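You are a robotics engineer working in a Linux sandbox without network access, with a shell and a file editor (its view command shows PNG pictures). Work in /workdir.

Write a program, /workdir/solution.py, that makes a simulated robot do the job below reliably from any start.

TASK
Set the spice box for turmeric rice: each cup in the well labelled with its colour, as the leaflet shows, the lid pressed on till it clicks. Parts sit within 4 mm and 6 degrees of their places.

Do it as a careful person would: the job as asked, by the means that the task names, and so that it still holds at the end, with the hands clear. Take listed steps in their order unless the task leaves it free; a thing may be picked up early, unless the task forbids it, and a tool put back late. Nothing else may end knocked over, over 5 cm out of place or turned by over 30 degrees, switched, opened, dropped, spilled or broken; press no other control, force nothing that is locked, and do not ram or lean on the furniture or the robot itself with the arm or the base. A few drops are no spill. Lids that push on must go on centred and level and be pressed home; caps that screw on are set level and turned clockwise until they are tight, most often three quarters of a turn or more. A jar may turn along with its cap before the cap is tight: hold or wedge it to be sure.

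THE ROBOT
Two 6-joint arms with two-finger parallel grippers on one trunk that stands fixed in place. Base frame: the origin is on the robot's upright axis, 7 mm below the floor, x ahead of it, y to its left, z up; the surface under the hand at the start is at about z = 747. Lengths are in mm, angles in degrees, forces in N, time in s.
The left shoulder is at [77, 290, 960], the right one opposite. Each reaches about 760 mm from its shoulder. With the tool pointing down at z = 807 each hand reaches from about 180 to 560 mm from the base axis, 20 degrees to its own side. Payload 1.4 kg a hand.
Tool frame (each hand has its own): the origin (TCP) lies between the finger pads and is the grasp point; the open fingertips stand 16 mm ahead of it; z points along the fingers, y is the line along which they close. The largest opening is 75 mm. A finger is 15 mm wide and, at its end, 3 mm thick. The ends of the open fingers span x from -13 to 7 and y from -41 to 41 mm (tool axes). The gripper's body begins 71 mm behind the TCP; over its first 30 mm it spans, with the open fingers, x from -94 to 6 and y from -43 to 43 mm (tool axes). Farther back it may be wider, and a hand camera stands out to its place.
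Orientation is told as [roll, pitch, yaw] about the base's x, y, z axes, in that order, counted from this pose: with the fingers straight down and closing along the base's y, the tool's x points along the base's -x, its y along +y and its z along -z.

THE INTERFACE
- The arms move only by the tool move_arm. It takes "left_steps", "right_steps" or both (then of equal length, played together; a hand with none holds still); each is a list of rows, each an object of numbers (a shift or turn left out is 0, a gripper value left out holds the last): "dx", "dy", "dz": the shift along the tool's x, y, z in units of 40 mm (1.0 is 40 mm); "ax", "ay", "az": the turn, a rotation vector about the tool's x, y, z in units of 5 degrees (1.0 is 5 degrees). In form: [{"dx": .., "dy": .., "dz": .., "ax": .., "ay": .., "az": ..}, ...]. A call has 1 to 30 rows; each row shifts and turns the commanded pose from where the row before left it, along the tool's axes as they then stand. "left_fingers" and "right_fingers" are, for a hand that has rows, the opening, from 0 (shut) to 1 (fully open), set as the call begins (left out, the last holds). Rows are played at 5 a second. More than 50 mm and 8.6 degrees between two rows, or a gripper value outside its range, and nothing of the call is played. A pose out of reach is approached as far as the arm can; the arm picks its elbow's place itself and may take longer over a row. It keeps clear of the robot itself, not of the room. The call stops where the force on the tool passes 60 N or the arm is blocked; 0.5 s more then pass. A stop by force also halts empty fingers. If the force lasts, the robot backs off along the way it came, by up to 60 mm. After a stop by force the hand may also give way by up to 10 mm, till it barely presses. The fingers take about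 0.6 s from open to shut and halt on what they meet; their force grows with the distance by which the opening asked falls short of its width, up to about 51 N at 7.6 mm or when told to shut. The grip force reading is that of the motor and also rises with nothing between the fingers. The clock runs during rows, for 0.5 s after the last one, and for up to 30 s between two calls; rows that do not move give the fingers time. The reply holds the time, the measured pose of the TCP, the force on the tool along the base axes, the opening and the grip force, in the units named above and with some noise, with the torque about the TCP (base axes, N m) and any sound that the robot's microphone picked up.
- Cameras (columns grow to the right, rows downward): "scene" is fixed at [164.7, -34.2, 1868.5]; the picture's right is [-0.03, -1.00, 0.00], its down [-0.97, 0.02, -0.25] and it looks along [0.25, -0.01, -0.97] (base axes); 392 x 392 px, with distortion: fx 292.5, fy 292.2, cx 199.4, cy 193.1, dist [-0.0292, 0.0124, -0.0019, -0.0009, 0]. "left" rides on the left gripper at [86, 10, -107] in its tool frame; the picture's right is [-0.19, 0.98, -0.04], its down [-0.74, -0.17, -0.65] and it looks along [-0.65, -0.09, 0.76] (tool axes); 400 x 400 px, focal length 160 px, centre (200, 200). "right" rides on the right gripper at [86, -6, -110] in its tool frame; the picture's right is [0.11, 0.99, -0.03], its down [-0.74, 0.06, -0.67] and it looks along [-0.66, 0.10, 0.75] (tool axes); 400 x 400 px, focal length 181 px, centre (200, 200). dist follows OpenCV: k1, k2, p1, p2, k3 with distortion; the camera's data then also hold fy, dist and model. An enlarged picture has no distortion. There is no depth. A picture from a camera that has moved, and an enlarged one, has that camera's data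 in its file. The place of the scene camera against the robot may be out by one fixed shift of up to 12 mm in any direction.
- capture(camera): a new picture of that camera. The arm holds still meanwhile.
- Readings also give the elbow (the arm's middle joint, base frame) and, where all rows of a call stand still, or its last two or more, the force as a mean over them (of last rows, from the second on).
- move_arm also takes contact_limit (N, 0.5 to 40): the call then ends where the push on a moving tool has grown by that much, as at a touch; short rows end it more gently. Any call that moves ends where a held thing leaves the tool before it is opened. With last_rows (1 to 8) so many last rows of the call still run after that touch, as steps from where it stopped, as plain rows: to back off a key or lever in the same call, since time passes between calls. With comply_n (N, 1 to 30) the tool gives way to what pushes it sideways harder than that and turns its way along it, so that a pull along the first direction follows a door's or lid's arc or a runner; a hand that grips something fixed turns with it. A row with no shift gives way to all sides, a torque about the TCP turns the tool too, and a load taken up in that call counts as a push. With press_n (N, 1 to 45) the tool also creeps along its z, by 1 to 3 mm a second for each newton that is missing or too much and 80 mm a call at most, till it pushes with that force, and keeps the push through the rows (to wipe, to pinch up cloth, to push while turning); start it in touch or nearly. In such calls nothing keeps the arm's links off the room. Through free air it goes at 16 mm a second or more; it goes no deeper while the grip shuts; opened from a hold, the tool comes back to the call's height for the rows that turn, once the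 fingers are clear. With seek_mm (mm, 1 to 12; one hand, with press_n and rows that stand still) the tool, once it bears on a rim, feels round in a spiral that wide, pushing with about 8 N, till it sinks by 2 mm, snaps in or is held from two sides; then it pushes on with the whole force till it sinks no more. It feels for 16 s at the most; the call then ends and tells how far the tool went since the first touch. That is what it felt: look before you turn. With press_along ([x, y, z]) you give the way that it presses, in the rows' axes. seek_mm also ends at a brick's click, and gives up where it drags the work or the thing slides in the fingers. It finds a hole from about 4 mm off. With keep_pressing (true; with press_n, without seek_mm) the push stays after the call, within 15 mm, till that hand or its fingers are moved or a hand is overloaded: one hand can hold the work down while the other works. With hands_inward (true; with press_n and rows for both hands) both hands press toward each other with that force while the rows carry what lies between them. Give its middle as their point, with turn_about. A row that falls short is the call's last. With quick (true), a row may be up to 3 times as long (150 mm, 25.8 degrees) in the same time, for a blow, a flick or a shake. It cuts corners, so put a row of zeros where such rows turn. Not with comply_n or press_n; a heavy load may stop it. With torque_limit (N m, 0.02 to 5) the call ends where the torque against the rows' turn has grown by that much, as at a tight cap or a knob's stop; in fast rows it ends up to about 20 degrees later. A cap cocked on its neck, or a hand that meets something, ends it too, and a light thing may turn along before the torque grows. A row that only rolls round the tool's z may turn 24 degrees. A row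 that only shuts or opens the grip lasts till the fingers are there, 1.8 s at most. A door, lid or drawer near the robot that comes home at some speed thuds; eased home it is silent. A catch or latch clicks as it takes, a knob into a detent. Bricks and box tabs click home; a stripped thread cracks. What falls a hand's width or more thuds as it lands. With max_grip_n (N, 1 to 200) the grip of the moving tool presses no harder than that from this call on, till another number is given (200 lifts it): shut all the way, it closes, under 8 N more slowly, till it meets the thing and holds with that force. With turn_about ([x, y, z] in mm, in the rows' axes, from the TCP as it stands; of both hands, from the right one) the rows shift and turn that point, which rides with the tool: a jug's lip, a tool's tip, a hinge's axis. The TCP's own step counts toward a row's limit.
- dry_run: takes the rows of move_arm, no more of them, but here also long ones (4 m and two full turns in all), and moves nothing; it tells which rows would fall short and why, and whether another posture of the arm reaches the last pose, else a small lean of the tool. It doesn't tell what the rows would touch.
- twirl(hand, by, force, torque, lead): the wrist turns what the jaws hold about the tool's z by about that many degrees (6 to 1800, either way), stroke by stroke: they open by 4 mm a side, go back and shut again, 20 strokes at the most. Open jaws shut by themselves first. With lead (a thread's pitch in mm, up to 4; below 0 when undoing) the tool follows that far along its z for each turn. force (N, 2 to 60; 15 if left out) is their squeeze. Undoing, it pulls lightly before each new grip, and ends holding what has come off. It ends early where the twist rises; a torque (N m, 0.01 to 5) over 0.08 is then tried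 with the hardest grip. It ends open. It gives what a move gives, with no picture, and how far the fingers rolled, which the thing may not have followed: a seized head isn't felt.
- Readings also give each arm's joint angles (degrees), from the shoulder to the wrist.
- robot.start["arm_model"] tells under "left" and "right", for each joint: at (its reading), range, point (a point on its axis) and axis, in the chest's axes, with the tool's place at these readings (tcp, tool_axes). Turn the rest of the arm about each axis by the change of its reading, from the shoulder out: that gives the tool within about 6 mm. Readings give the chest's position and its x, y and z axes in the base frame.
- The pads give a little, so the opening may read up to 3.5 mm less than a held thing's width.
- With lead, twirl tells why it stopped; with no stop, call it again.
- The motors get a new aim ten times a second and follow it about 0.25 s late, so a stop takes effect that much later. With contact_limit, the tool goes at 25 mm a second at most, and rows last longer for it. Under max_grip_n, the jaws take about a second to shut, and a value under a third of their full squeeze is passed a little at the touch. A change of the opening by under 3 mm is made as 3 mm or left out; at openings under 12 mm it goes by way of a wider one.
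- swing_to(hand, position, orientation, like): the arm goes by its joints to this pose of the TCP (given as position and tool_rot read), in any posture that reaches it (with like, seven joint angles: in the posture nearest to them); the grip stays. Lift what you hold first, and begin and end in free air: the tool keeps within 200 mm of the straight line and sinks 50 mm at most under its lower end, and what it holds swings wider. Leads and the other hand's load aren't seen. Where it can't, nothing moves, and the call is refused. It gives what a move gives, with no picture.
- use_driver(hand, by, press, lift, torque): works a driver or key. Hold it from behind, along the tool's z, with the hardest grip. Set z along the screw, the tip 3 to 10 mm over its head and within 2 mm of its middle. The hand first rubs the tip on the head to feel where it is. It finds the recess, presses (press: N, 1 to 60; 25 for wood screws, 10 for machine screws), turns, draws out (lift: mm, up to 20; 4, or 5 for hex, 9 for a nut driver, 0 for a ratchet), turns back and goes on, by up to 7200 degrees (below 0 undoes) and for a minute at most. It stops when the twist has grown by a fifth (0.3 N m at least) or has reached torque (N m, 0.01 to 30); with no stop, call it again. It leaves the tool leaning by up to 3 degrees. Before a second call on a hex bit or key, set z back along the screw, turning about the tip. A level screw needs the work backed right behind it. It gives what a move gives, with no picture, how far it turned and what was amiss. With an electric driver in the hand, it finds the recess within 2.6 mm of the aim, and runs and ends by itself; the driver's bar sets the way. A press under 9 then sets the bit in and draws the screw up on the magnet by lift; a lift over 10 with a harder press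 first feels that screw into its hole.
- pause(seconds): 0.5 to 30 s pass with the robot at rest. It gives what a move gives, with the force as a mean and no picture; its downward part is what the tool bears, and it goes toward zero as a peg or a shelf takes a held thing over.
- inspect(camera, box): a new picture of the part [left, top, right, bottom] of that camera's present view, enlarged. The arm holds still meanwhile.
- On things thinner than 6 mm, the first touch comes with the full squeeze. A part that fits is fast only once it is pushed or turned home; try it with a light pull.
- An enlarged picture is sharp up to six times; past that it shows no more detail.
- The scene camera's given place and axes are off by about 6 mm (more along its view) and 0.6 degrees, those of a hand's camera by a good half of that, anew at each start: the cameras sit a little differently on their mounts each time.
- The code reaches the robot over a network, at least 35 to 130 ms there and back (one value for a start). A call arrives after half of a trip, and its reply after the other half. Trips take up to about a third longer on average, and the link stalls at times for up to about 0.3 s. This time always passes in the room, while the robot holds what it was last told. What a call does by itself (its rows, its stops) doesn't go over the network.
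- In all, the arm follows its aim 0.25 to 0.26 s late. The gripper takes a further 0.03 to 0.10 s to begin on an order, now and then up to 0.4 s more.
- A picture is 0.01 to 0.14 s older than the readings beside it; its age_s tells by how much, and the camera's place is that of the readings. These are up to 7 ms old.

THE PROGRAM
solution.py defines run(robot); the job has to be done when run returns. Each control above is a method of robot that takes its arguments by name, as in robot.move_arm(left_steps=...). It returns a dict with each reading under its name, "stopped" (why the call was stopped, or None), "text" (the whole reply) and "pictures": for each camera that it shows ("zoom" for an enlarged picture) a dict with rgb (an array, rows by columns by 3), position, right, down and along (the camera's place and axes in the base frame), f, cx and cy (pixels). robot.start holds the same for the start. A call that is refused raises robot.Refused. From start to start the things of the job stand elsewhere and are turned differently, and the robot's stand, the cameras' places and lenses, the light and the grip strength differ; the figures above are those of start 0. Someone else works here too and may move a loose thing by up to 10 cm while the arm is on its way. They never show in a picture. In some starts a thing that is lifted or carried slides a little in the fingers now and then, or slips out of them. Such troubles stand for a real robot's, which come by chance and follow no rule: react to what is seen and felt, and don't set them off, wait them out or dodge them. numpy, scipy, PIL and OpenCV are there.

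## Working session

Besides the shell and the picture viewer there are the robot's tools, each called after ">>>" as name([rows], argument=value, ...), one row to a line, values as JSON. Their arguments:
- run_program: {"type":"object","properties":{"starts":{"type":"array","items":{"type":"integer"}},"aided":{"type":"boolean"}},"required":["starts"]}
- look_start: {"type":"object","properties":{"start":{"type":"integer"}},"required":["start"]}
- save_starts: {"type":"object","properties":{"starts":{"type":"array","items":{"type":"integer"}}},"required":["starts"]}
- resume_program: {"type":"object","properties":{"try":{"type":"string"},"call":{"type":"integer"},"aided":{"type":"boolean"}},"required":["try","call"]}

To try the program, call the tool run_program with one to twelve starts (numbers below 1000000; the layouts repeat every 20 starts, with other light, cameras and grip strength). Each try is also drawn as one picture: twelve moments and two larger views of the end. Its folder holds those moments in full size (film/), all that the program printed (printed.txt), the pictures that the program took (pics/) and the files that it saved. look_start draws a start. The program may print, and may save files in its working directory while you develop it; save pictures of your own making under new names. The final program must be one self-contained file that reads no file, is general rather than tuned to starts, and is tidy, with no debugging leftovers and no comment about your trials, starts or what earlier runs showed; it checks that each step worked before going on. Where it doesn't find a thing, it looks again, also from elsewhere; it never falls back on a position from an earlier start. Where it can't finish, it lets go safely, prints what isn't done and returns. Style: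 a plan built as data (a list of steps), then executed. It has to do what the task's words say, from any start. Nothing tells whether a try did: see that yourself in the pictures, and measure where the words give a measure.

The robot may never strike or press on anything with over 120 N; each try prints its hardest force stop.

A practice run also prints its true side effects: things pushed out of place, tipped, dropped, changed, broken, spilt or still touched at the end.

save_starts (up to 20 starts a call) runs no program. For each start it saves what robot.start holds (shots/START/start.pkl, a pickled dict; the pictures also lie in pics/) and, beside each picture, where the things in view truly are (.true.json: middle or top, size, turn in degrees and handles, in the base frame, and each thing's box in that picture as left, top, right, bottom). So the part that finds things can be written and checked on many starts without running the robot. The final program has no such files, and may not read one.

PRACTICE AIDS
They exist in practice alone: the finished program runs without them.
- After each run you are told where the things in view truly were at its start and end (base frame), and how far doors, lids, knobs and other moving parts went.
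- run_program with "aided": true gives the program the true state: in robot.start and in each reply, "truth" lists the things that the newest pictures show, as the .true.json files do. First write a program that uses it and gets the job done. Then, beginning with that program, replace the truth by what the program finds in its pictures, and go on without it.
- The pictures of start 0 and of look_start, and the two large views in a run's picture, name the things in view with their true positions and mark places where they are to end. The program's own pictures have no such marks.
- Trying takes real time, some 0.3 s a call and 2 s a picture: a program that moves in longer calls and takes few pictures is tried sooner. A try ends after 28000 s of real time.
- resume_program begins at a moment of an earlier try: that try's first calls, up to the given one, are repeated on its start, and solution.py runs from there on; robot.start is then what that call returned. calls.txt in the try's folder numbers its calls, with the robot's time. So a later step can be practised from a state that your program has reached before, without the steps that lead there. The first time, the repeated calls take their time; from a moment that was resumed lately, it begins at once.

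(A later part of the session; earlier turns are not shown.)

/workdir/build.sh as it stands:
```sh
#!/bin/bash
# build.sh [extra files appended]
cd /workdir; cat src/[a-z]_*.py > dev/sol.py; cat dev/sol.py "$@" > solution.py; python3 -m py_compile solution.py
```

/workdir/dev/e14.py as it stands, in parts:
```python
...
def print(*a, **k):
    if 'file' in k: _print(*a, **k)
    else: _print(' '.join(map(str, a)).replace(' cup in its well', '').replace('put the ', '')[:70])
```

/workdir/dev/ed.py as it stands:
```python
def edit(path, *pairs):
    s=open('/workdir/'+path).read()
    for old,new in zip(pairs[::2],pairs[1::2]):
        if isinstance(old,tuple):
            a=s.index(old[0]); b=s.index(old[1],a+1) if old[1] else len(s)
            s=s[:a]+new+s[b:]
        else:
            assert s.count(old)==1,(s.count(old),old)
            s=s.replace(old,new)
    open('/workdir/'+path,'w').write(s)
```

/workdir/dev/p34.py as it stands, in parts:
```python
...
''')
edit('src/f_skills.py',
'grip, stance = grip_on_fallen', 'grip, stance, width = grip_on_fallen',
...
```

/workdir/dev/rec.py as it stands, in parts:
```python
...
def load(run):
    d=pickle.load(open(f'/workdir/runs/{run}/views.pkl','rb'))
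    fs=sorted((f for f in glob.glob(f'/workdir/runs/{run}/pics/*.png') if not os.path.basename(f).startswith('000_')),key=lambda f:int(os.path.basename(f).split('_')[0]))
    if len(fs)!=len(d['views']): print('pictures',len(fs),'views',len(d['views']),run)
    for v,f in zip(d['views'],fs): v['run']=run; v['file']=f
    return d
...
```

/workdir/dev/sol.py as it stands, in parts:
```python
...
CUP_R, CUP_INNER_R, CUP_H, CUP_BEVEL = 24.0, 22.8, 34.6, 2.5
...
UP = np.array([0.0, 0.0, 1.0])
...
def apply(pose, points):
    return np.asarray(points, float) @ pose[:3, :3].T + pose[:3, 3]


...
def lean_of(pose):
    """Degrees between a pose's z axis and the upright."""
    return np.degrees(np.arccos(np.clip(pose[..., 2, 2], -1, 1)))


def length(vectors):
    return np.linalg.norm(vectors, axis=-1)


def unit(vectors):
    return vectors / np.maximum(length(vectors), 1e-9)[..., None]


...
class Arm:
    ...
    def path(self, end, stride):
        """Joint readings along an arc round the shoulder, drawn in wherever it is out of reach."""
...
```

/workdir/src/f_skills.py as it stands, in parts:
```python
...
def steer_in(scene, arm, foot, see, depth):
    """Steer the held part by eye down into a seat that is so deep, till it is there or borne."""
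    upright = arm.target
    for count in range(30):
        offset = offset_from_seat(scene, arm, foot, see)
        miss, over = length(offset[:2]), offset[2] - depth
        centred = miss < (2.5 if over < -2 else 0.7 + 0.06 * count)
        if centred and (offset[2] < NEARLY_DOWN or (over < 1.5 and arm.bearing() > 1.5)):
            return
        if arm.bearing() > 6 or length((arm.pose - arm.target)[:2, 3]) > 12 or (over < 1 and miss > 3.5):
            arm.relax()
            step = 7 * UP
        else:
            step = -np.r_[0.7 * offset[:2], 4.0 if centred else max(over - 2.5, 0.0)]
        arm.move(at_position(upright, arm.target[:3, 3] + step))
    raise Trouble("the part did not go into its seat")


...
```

```bash
cd /workdir; n=$(grep "!! steer_in" runs/031_start218/log.txt | head -1 | tr -d '[' | cut -d']' -f1); dev/L 031_start218 $((n-112)) $((n+1)) "see_box|see_cup|see_held|settle" 120 | head -64; grep -E "stopped in row" runs/031_start8/log.txt | grep REPLY | cut -c1-100
```

```text
[203] TRUTH urad dal cup [598.0, 61.0, 831.0] tilt 0 yaw 69.0
[207] TRUTH urad dal cup [599.0, 67.0, 823.0] tilt 1 yaw 70.0
[210] TRUTH urad dal cup [600.0, 67.0, 812.0] tilt 1 yaw 70.0
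[213] >> steer_in . left [63.6 0. 12. ] . 13.29
[214] TRUTH urad dal cup [600.0, 67.0, 785.0] tilt 0 yaw 70.0
[215] offset_from_seat [ 0.86 -0.36 19.79] lag [-0.5 0.7 -0. ]
[217] TRUTH urad dal cup [600.0, 68.0, 782.0] tilt 0 yaw 70.0
[218] offset_from_seat [ 0.35 0.32 17.18] lag [-0.3 1.3 -1.1]
[220] TRUTH urad dal cup [599.0, 68.0, 775.0] tilt 1 yaw 70.0
[221] offset_from_seat [4.31 2.35 8.24] lag [ 0.5 -0.2 2.4]
[222] push ((array([0., 0., 0.]),), array([ 3.2, -2.2, -0.2]), array([ 0.32, -0.14, -0.31]), array([ 0.11, -0.15, 0.03])
[225] offset_from_seat [-1.61 1.16 11.33] lag [ 0.3 -0.5 5.2]
[227] TRUTH urad dal cup [601.0, 67.0, 783.0] tilt 0 yaw 70.0
[228] offset_from_seat [ 1.27 -0.22 18.08] lag [-1.2 0.1 -1.2]
[230] TRUTH urad dal cup [599.0, 68.0, 779.0] tilt 0 yaw 70.0
[231] offset_from_seat [-0.3 0.58 14.26] lag [-0.4 -0. 0.3]
[233] TRUTH urad dal cup [599.0, 68.0, 776.0] tilt 0 yaw 70.0
[234] offset_from_seat [-0.75 0.79 11. ] lag [ 0.3 -0.4 0. ]
[236] TRUTH urad dal cup [599.0, 68.0, 772.0] tilt 0 yaw 70.0
[237] offset_from_seat [5.52 2.58 6.27] lag [ 0.3 -0.8 -0.2]
[238] push ((array([0., 0., 0.]),), array([ 1.2, -0.5, 0. ]), array([-0.13, 0.81, -0.55]), array([ 0.05, -0.01, 0.02]))
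[240] TRUTH urad dal cup [599.0, 68.0, 775.0] tilt 0 yaw 70.0
[241] offset_from_seat [-0.58 0.89 10.14] lag [ 0.2 -0.2 3.8]
[244] offset_from_seat [ 0.42 0.08 10.85] lag [-0.4 0.8 -0.3]
[246] TRUTH urad dal cup [600.0, 68.0, 771.0] tilt 0 yaw 70.0
[247] offset_from_seat [5.63 2.31 4.54] lag [-0.4 0.2 1.2]
[248] push ((array([0., 0., 0.]),), array([-3.5, 1.8, -0.1]), array([-0.03, -0. , -0.02]), array([0.21, 0.02, 0.02]))
[250] TRUTH urad dal cup [599.0, 68.0, 774.0] tilt 1 yaw 70.0
[251] offset_from_seat [1.97 2.03 8. ] lag [ 0.1 -1.3 3.7]
[254] offset_from_seat [2.97 2.15 7.82] lag [-0.5 -1.2 3.2]
[255] push ((array([0., 0., 0.]),), array([ 3.4, -2.2, -1. ]), array([ 0.13, 0.56, -2.6 ]), array([ 0.03, -0.06, 0.04]))
[257] TRUTH urad dal cup [599.0, 68.0, 776.0] tilt 0 yaw 70.0
[258] offset_from_seat [-1.14 0.88 10.82] lag [ 0.2 -0.8 5.4]
[261] offset_from_seat [-1.08 0.52 10.91] lag [ 0.4 -0.5 1.8]
[263] TRUTH urad dal cup [599.0, 68.0, 772.0] tilt 0 yaw 70.0
[264] offset_from_seat [5.42 2.51 6.23] lag [ 1. -1. 1.6]
[265] push ((array([0., 0., 0.]),), array([ 1.5, -0.5, 0.7]), array([0.04, 0.48, 0.01]), array([ 0.03, -0.11, 0.05]))
[267] TRUTH urad dal cup [598.0, 68.0, 776.0] tilt 1 yaw 70.0
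[268] offset_from_seat [-1.46 0.96 11.1 ] lag [-0. -1.2 3.1]
[270] TRUTH urad dal cup [600.0, 67.0, 776.0] tilt 0 yaw 70.0
[271] offset_from_seat [ 0.33 0. 10.72] lag [-0.6 -0.7 -0. ]
[273] TRUTH urad dal cup [600.0, 67.0, 773.0] tilt 0 yaw 70.0
[274] offset_from_seat [6.37 1.92 6.46] lag [-0.9 -0.5 -0.7]
[275] push ((array([0., 0., 0.]),), array([-5.5, 2.8, 0.1]), array([-0.25, 1.07, 0.63]), array([0.05, 0.15, 0.05]))
[277] TRUTH urad dal cup [599.0, 68.0, 777.0] tilt 1 yaw 70.0
[278] offset_from_seat [-0.9 0.84 12.2 ] lag [ 0.8 -1.2 1.9]
[280] TRUTH urad dal cup [601.0, 67.0, 777.0] tilt 0 yaw 70.0
[281] offset_from_seat [ 1.68 -0.47 11.59] lag [-0.7 -0.4 -0.6]
[283] TRUTH urad dal cup [599.0, 67.0, 773.0] tilt 0 yaw 70.0
[284] offset_from_seat [5.67 1.87 6.66] lag [-0.4 -0.2 -1. ]
[285] push ((array([0., 0., 0.]),), array([-4.2, 2.8, -0.6]), array([-0.09, 0.38, 0.88]), array([ 0.06, 0.17, -0.03]))
[287] TRUTH urad dal cup [599.0, 68.0, 775.0] tilt 1 yaw 70.0
[288] offset_from_seat [-0.63 1.05 10.12] lag [ 0.3 -0.2 4.4]
[290] TRUTH urad dal cup [599.0, 67.0, 772.0] tilt 1 yaw 70.0
[291] offset_from_seat [3.74 1.36 5.74] lag [ 0.6 -1. 3.7]
[292] push ((array([0., 0., 0.]),), array([-3.5, 2.1, -0.4]), array([ 0.37, -0.16, -0.08]), array([-0. , 0.07, 0.14]))
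[294] TRUTH urad dal cup [599.0, 68.0, 774.0] tilt 1 yaw 70.0
[295] offset_from_seat [2.82 2.1 7.85] lag [ 0.1 -0.1 5.1]
[296] push ((array([0., 0., 0.]),), array([-3.8, 2.3, -1.1]), array([-0.31, 0.12, -2.02]), array([0.18, 0.18, 0.11]))
[298] TRUTH urad dal cup [600.0, 68.0, 779.0] tilt 1 yaw 70.0
[299] offset_from_seat [ 0.3 0.74 14.14] lag [-0.9 0.9 1.9]
[301] TRUTH urad dal cup [599.0, 68.0, 774.0] tilt 1 yaw 70.0
[302] offset_from_seat [3.68 2.49 7.81] lag [-0.2 0.4 3.5]
[303] push ((array([0., 0., 0.]),), array([-2. , 1.5, -0.3]), array([ 0.25, 0.24, -0.29]), array([0.28, 0.17, 0.09]))
[130]    REPLY move_arm stopped in row 2 (left hand): the held thing left the tool; the commanded po
[460]    REPLY move_arm stopped in row 8 (right hand): the held thing left the tool; the commanded p
[714]    REPLY move_arm stopped in row 5 (right hand): the held thing left the tool; the commanded p
[981]    REPLY move_arm stopped in row 6 (left hand): the held thing left the tool; the commanded po
```

```bash
cd /workdir && dev/L 031_start218 227 248 "push|TRUTH|offset" 110; cd dev; python3 rec.py 3 480 031_start218 233 236 246 234 237 247
```

```text
[227] see_cup cup sup 0.68/187 at [596.3 66.2 766.4] lean 0.0
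[227] see_held top in tool [-7.68 -0.05 1.16] lean 0.0
[228] see_box box sup 0.88/471 at [558. 13. 736.1] lean 0.2
[230] see_cup cup sup 0.67/187 at [594.4 66.6 762.7] lean 0.2
[230] see_held top in tool [-7.68 -0.04 1.16] lean 0.2
[231] see_box box sup 0.88/445 at [557.7 12.6 736.2] lean 0.2
[233] see_cup cup sup 0.67/187 at [593.7 66.7 759.3] lean 0.3
[233] see_held top in tool [-7.66 -0.04 1.1 ] lean 0.3
[234] see_box box sup 0.89/448 at [557.5 12.4 736. ] lean 0.2
[236] see_cup cup sup 0.53/158 at [600.2 68.4 754.5] lean 1.9
[236] see_held top in tool [-11.36 -0.19 4.92] lean 1.9
[237] see_box box sup 0.90/467 at [557.7 12.4 736. ] lean 0.2
[240] see_cup cup sup 0.65/187 at [594.2 66.8 758.7] lean 0.3
[240] see_held top in tool [-7.84 -0.1 1.3 ] lean 0.3
[241] see_box box sup 0.87/450 at [557.7 12.4 736.4] lean 0.2
[243] see_cup cup sup 0.66/187 at [594.7 65.1 759.2] lean 0.1
[243] see_held top in tool [-7.55 -0.02 0.98] lean 0.1
[244] see_box box sup 0.88/443 at [557.2 11.6 736.1] lean 0.2
[246] see_cup cup sup 0.50/156 at [599.9 67.7 752.7] lean 1.7
[246] see_held top in tool [-11.14 -0.23 4.75] lean 1.7
[247] see_box box sup 0.90/466 at [557.2 11.9 736. ] lean 0.2
```

View /tmp/m.png

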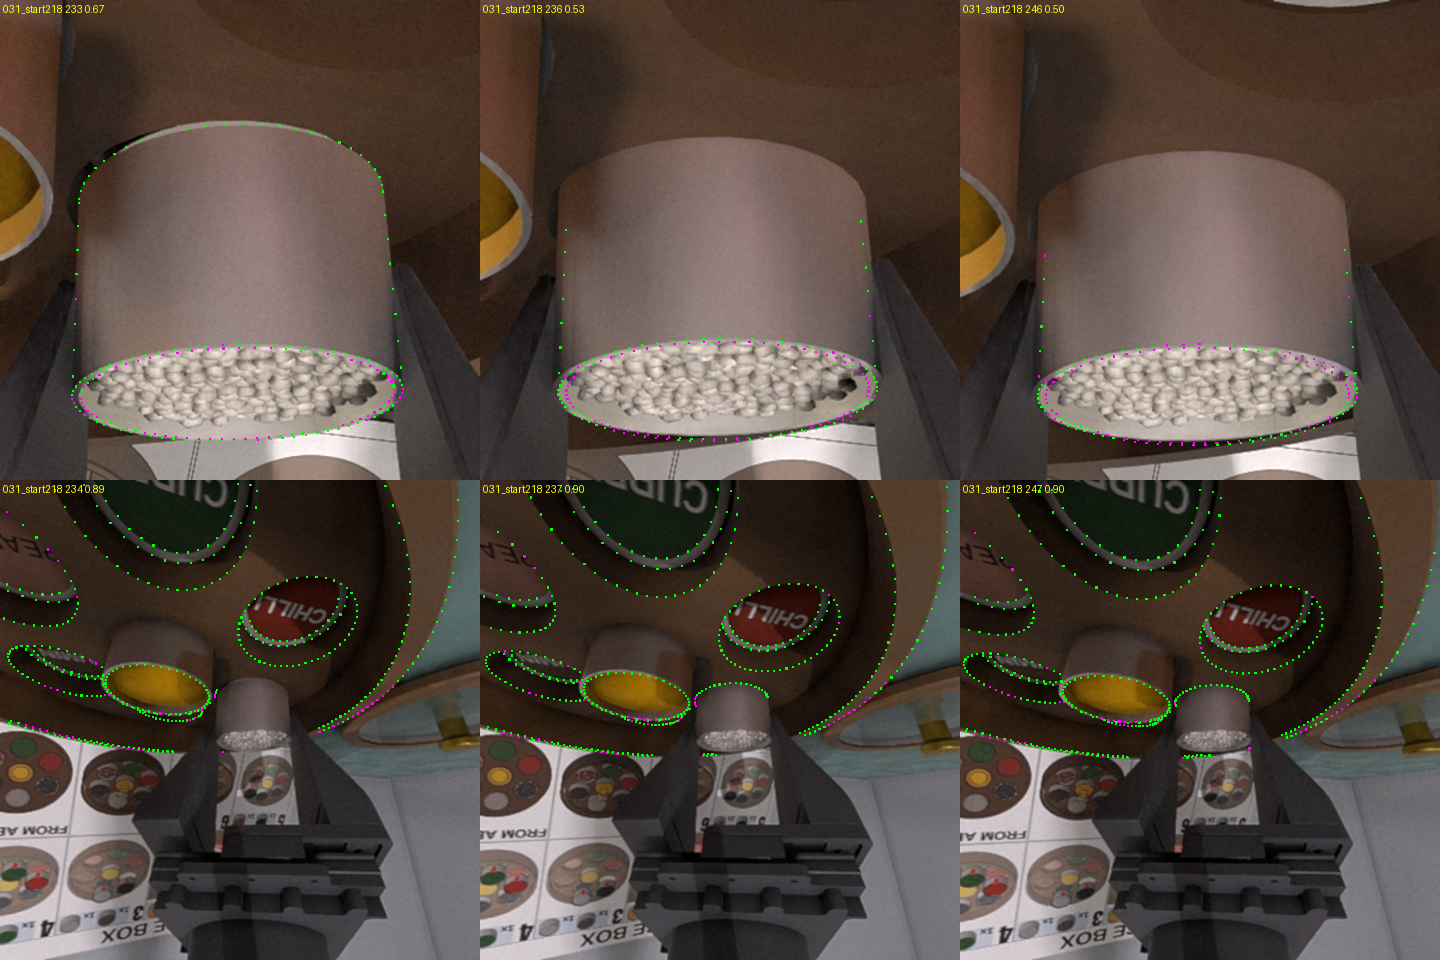

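```bash
cd /workdir/dev && cat > t28.py <<'E'
from rec import *
import collections
N=0;out=[]
for run in sorted(glob.glob('../runs/019*')+glob.glob('../runs/02[2-8]*')+glob.glob('../runs/03*')):
    if not os.path.exists(run+'/views.pkl'): continue
    for v in pickle.load(open(run+'/views.pkl','rb'))['views']:
        if v['who'][-1] not in('see_cup','see_lid') or 'see_held' not in v['who'] or len(v['fits'])<2: continue
        a=v['fits'][0];b=max(v['fits'],key=lambda f:f['support']*f['count']);g=a['guess'];N+=1
        top=CUP_H*v['size']*UP
        ray=unit(apply(g,top)-v['camera'][:3,3]);db=apply(b['pose'],top)-apply(g,top);da=apply(a['pose'],top)-apply(g,top)
        if length(db)>2.0 and lean_of(g)<15: out.append((run[8:].replace('start',''),v['n'],v['who'][-1][4:],v['who'][v['who'].index('see_held')-1][:6],'guess %.2f/%d d%.1f'%(a['support'],a['count'],length(da)),'best %.2f/%d xy%.1f z%.1f ray%.1f'%(b['support'],b['count'],length(db[:2]),db[2],db@ray),'ratio %.2f'%(b['support']*b['count']/max(a['support']*a['count'],1))))
print(N,len(out))
for o in out[:80]: print(*o)
E
python3 t28.py
```

```text
5968 101
019_100 153 cup see_cu guess 0.76/186 d2.2 best 0.76/186 xy1.1 z1.9 ray-0.0 ratio 1.00
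019_100 287 cup see_cu guess 0.84/185 d3.5 best 0.84/185 xy3.5 z0.8 ray0.7 ratio 1.00
019_100 293 cup see_cu guess 0.21/185 d2.3 best 0.94/185 xy0.0 z-12.1 ray7.6 ratio 4.56
019_100 410 cup see_cu guess 0.91/186 d6.2 best 0.91/186 xy0.5 z-6.2 ray3.8 ratio 1.00
019_101 109 cup see_cu guess 0.95/186 d2.7 best 0.95/186 xy1.3 z-2.3 ray0.2 ratio 1.00
019_102 95 cup see_cu guess 0.92/186 d2.1 best 0.92/186 xy2.1 z-0.3 ray-1.8 ratio 1.00
019_104 280 cup see_cu guess 0.93/186 d2.4 best 0.93/186 xy2.4 z0.1 ray-0.4 ratio 1.00
019_104 360 cup see_cu guess 0.91/187 d2.1 best 0.91/187 xy2.0 z0.5 ray1.4 ratio 1.00
019_104 415 cup see_cu guess 0.89/151 d3.1 best 0.89/151 xy3.0 z-0.8 ray3.0 ratio 1.00
019_105 128 cup see_cu guess 0.93/186 d3.5 best 0.93/186 xy0.2 z-3.5 ray1.4 ratio 1.00
019_105 462 cup see_cu guess 0.85/186 d6.9 best 0.85/186 xy0.3 z-6.8 ray2.7 ratio 1.00
019_106 298 cup see_cu guess 0.94/186 d2.3 best 0.94/186 xy1.8 z-1.5 ray-0.7 ratio 1.00
019_110 199 cup see_cu guess 0.95/187 d2.1 best 0.95/187 xy2.1 z-0.2 ray0.1 ratio 1.00
019_113 155 cup see_cu guess 0.56/186 d2.1 best 0.56/186 xy1.7 z-1.2 ray2.1 ratio 1.01
019_113 677 lid hover_ guess 0.80/252 d3.7 best 0.80/252 xy0.7 z-3.6 ray1.3 ratio 1.00
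019_116 75 cup see_cu guess 0.93/187 d2.1 best 0.93/187 xy0.0 z-2.1 ray0.9 ratio 1.00
019_116 221 cup see_cu guess 0.78/186 d2.1 best 0.78/186 xy1.1 z-1.8 ray0.2 ratio 1.01
019_116 670 cup see_cu guess 0.81/186 d3.3 best 0.81/186 xy3.3 z0.2 ray2.3 ratio 1.00
022_200 104 cup see_cu guess 0.93/182 d2.9 best 0.93/182 xy2.9 z-0.2 ray0.4 ratio 1.00
022_200 251 cup see_cu guess 0.92/186 d2.2 best 0.92/186 xy2.2 z0.0 ray0.0 ratio 1.00
022_200 480 cup see_cu guess 0.92/186 d6.0 best 0.92/186 xy0.2 z-6.0 ray3.4 ratio 1.00
022_200 529 cup see_cu guess 0.89/176 d2.7 best 0.89/176 xy2.7 z0.1 ray-0.1 ratio 1.00
022_202 314 cup see_cu guess 0.25/186 d3.0 best 0.90/185 xy0.7 z-13.2 ray7.1 ratio 3.66
022_204 91 cup see_cu guess 0.98/186 d2.0 best 0.98/186 xy1.9 z0.7 ray-0.4 ratio 1.00
022_204 236 cup see_cu guess 0.94/186 d4.5 best 0.94/186 xy0.1 z-4.5 ray2.4 ratio 1.00
022_204 339 cup see_cu guess 0.92/186 d7.1 best 0.92/186 xy0.8 z-7.1 ray3.5 ratio 1.00
022_206 129 cup see_cu guess 0.93/186 d2.1 best 0.93/186 xy0.2 z-2.1 ray1.0 ratio 1.00
022_206 328 cup see_cu guess 0.91/178 d2.0 best 0.91/178 xy2.0 z0.1 ray-1.3 ratio 1.00
022_206 482 cup see_cu guess 0.94/186 d2.9 best 0.94/186 xy1.1 z-2.7 ray0.2 ratio 1.00
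022_207 89 cup see_cu guess 0.98/186 d2.3 best 0.98/186 xy2.3 z0.0 ray0.7 ratio 1.00
022_208 135 cup see_cu guess 0.95/186 d2.5 best 0.95/186 xy2.5 z0.0 ray0.2 ratio 1.00
022_208 503 cup see_cu guess 0.25/182 d4.9 best 0.95/186 xy0.6 z-13.2 ray6.2 ratio 3.86
022_208 525 cup see_cu guess 0.96/186 d2.7 best 0.96/186 xy2.7 z0.3 ray0.3 ratio 1.00
022_208 678 cup see_cu guess 0.21/186 d1.7 best 0.92/186 xy0.6 z-14.4 ray7.7 ratio 4.28
022_209 67 cup see_cu guess 0.93/186 d2.8 best 0.93/186 xy0.6 z-2.8 ray0.5 ratio 1.00
022_209 73 cup see_cu guess 0.95/186 d6.8 best 0.95/186 xy0.5 z-6.7 ray2.2 ratio 1.00
022_209 273 cup see_cu guess 0.96/186 d2.0 best 0.96/186 xy2.0 z-0.4 ray0.2 ratio 1.00
022_210 248 cup see_cu guess 0.90/186 d2.5 best 0.90/186 xy1.0 z-2.3 ray0.7 ratio 1.01
022_211 77 cup see_cu guess 0.92/186 d4.0 best 0.92/186 xy1.2 z-3.8 ray1.2 ratio 1.00
022_211 190 cup see_cu guess 0.71/185 d2.7 best 0.71/185 xy0.7 z-2.6 ray1.2 ratio 1.00
022_211 485 cup see_cu guess 0.93/185 d6.1 best 0.93/185 xy0.3 z-6.1 ray3.7 ratio 1.00
024_101 522 cup see_cu guess 0.94/186 d6.5 best 0.94/186 xy0.6 z-6.5 ray3.6 ratio 1.00
024_101 525 cup see_cu guess 0.92/186 d4.1 best 0.93/186 xy0.5 z-4.1 ray2.4 ratio 1.00
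024_101 580 cup see_cu guess 0.64/185 d2.0 best 0.64/185 xy1.7 z-1.1 ray1.7 ratio 1.00
024_101 852 cup see_cu guess 0.64/185 d2.3 best 0.68/185 xy0.5 z-3.3 ray2.1 ratio 1.05
024_105 1781 cup see_cu guess 0.94/185 d5.3 best 0.94/185 xy0.2 z-5.3 ray3.3 ratio 1.00
024_110 1380 cup see_cu guess 0.94/163 d2.9 best 0.94/163 xy2.9 z-0.0 ray0.1 ratio 1.00
025_102 1081 cup see_cu guess 0.94/185 d2.2 best 0.94/185 xy2.1 z0.4 ray-0.6 ratio 1.00
025_106 476 cup see_cu guess 0.79/186 d2.6 best 0.80/186 xy0.3 z-2.6 ray0.7 ratio 1.01
025_106 653 cup see_cu guess 0.98/186 d2.0 best 0.98/186 xy2.0 z-0.1 ray0.3 ratio 1.00
025_106 715 cup see_cu guess 0.96/186 d2.0 best 0.96/186 xy1.4 z1.5 ray-1.9 ratio 1.00
025_106 722 cup see_cu guess 0.94/186 d8.0 best 0.94/186 xy1.8 z-7.8 ray1.8 ratio 1.00
026_113 1136 cup see_cu guess 0.76/187 d2.3 best 0.77/187 xy1.8 z-1.5 ray2.1 ratio 1.01
026_113 1326 cup see_cu guess 0.91/186 d2.0 best 0.92/186 xy1.2 z-1.6 ray-0.7 ratio 1.01
026_113 1379 cup see_cu guess 0.91/185 d2.7 best 0.91/185 xy0.1 z-2.7 ray1.8 ratio 1.00
026_116 251 cup see_cu guess 0.77/186 d4.3 best 0.77/186 xy1.8 z-3.9 ray0.9 ratio 1.01
027_101 66 cup see_cu guess 0.87/186 d2.4 best 0.87/186 xy2.3 z-0.6 ray-0.4 ratio 1.00
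027_101 344 cup see_cu guess 0.51/186 d6.7 best 0.95/186 xy1.0 z-5.2 ray1.1 ratio 1.88
027_113 480 cup see_cu guess 0.21/187 d3.5 best 0.86/187 xy0.3 z-12.3 ray3.4 ratio 4.18
027_113 943 cup see_cu guess 0.87/186 d2.9 best 0.87/186 xy0.2 z-2.9 ray1.3 ratio 1.00
028_104 162 cup see_cu guess 0.89/186 d2.2 best 0.89/186 xy2.2 z0.0 ray1.7 ratio 1.00
028_11 58 cup see_cu guess 0.92/186 d2.1 best 0.92/186 xy1.0 z1.8 ray-0.6 ratio 1.00
028_11 64 cup see_cu guess 0.93/186 d5.7 best 0.93/186 xy0.4 z-5.7 ray2.9 ratio 1.00
028_11 547 cup see_cu guess 0.90/186 d2.3 best 0.90/186 xy2.3 z-0.3 ray0.5 ratio 1.00
028_11 553 cup see_cu guess 0.94/186 d5.1 best 0.94/186 xy0.4 z-5.1 ray3.0 ratio 1.00
028_18 151 cup see_cu guess 0.67/185 d2.0 best 0.67/185 xy0.9 z-1.8 ray1.9 ratio 1.00
028_18 657 cup see_cu guess 0.56/186 d8.9 best 0.93/185 xy1.2 z3.3 ray-1.4 ratio 1.65
030_218 189 cup see_cu guess 0.58/185 d5.8 best 0.59/185 xy0.7 z-5.7 ray3.8 ratio 1.02
030_218 243 cup see_cu guess 0.56/158 d2.4 best 0.58/158 xy2.3 z-0.9 ray2.4 ratio 1.03
030_218 255 cup see_cu guess 0.55/155 d2.8 best 0.55/155 xy2.7 z0.7 ray-2.7 ratio 1.00
030_218 388 cup see_cu guess 0.89/185 d4.9 best 0.89/185 xy0.5 z-4.9 ray2.9 ratio 1.00
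031_218 67 cup see_cu guess 0.87/186 d2.8 best 0.87/186 xy1.3 z2.5 ray-1.0 ratio 1.01
031_218 220 cup see_cu guess 0.52/158 d5.0 best 0.53/158 xy4.7 z-1.7 ray4.9 ratio 1.04
031_218 224 cup see_cu guess 0.46/160 d0.4 best 0.66/187 xy4.8 z1.1 ray-4.9 ratio 1.68
031_218 236 cup see_cu guess 0.53/158 d5.5 best 0.53/158 xy5.3 z-1.4 ray5.5 ratio 1.00
031_218 240 cup see_cu guess 0.54/160 d2.7 best 0.65/187 xy4.8 z0.9 ray-4.9 ratio 1.41
031_218 246 cup see_cu guess 0.49/156 d5.4 best 0.50/156 xy5.2 z-1.5 ray5.4 ratio 1.02
031_218 250 cup see_cu guess 0.54/158 d2.1 best 0.55/158 xy2.1 z-0.0 ray-1.9 ratio 1.00
031_218 257 cup see_cu guess 0.58/158 d0.9 best 0.69/187 xy3.7 z0.9 ray-3.8 ratio 1.42
031_218 263 cup see_cu guess 0.47/158 d5.6 best 0.48/158 xy5.5 z-1.4 ray5.7 ratio 1.02
```

```bash
cd /workdir/dev && python3 - <<'E'
from ed import edit
edit('src/f_skills.py',
'''        miss, over = length(offset[:2]), offset[2] - depth
''','''        miss, over = length(offset[:2]), offset[2] - depth
        if over < -4 and miss >= 2.5:
            miss = offset[:2] = 0.0  # a misreading: the seat itself centres what is that deep in it
''')
E
cd ..; ./build.sh; md5sum solution.py; sed -n '/^def steer_in/,/^def lower_till/p' solution.py; sed -n '/^# -- freeing/,$p' solution.py; rm -rf src_bak_0105a; cp -r src src_bak_0105a
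```

```text
3e69e20f571d8b97de2c67b0d1ffdde5  solution.py
def steer_in(scene, arm, foot, see, depth):
    """Steer the held part by eye down into a seat that is so deep, till it is there or borne."""
    upright = arm.target
    for count in range(30):
        offset = offset_from_seat(scene, arm, foot, see)
        miss, over = length(offset[:2]), offset[2] - depth
        if over < -4 and miss >= 2.5:
            miss = offset[:2] = 0.0  # a misreading: the seat itself centres what is that deep in it
        centred = miss < (2.5 if over < -2 else 0.7 + 0.06 * count)
        if centred and (offset[2] < NEARLY_DOWN or (over < 1.5 and arm.bearing() > 1.5)):
            return
        if arm.bearing() > 6 or length((arm.pose - arm.target)[:2, 3]) > 12 or (over < 1 and miss > 3.5):
            arm.relax()
            step = 7 * UP
        else:
            step = -np.r_[0.7 * offset[:2], 4.0 if centred else max(over - 2.5, 0.0)]
        arm.move(at_position(upright, arm.target[:3, 3] + step))
    raise Trouble("the part did not go into its seat")


def lower_till_borne(arm, expected):
# -- freeing the hands

def put_aside(scene):
    """Put what is in hand on free table, by feel."""
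    name = scene.in_hand
    if name == "lid":
        lay_lid_down(scene)
    elif lean_of(scene.loose[name]) > FALLEN:
        set_down_mouth_up(scene, name)
    else:
        scene.loose[name] = set_down(scene, *next_station(scene, name, may_seat=False), unseen)


def withdraw(scene):
    for arm in scene.arms:
        arm.park(scene.safe_z)


# ---------------------------------------------------------------- the plan

Step = namedtuple("Step", "what action")
PLAN = [
    Step("find the box and gauge the arms on it", Scene.gauge_arms),
    Step("read the wells' labels", Scene.read_labels),
    Step("find the lid", Scene.find_lid),
    Step("find free room on the table", Scene.map_table),
    Step("find the cups", Scene.find_cups),
    *(Step(f"put the {spice} cup in its well", partial(place_cup, spice=spice)) for spice in SPICES),
    Step("check all the cups", check_cups),
    Step("press the lid on till it clicks", fit_lid),
    Step("take the hands away", withdraw),
]
ATTEMPTS = 8            # at each step
MISHAPS_PER_GRIP = 3    # after so many the part in hand is put down and taken anew


def look_again(scene):
    """Look for all that had been found, except what a hand holds or can't see past its load."""
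    scene.map[:] = 0
    if scene.holder is None and scene.lid is not None:
        scene.find_lid()
    if scene.box is not None:
        scene.find_box()
    if scene.loose:
        scene.map_table()
        if scene.holder is None:
            scene.find_cups()


def recover(scene):
    """Feel whether the load is still held, lift the hands clear and look round."""
    arm = scene.holder
    if arm is not None:
        arm.play([], rest=5)
        if arm.opening < 15:
            scene.lose(arm)
        elif scene.clicked:
            return
    for arm in scene.arms:
        if arm.strain.any():
            arm.relax()
        arm.rise_to(scene.safe_z, stride=8.0)
    scene.mishaps += 1
    if scene.holder is not None and scene.mishaps >= MISHAPS_PER_GRIP:
        scene.map_table()
        put_aside(scene)
    look_again(scene)


def carry_out(scene, step):
    """Try a step, with a new look round after each failure. Tells whether it got done."""
    for attempt in range(ATTEMPTS):
        try:
            if attempt:
                recover(scene)
            step.action(scene)
            return True
        except Trouble as trouble:
            print(f"{step.what}: {trouble}")
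    return False


def give_up(scene):
    """Put down what is in hand and take the hands away."""
    arm = scene.holder
    try:
        if arm is not None and scene.clicked:
            let_go(arm, 2 * WIDE_GAP)
        elif arm is not None:
            arm.rise_to(scene.safe_z, stride=8.0)
            put_aside(scene)
        withdraw(scene)
    except Trouble as trouble:
        print(f"letting go: {trouble}")


def run(robot):
    scene = Scene(robot)
    for count, step in enumerate(PLAN):
        if not carry_out(scene, step):
            give_up(scene)
            print("Not done: " + "; ".join(step.what for step in PLAN[count:]))
            return
    print("The spice box is set and its lid has clicked.")
```

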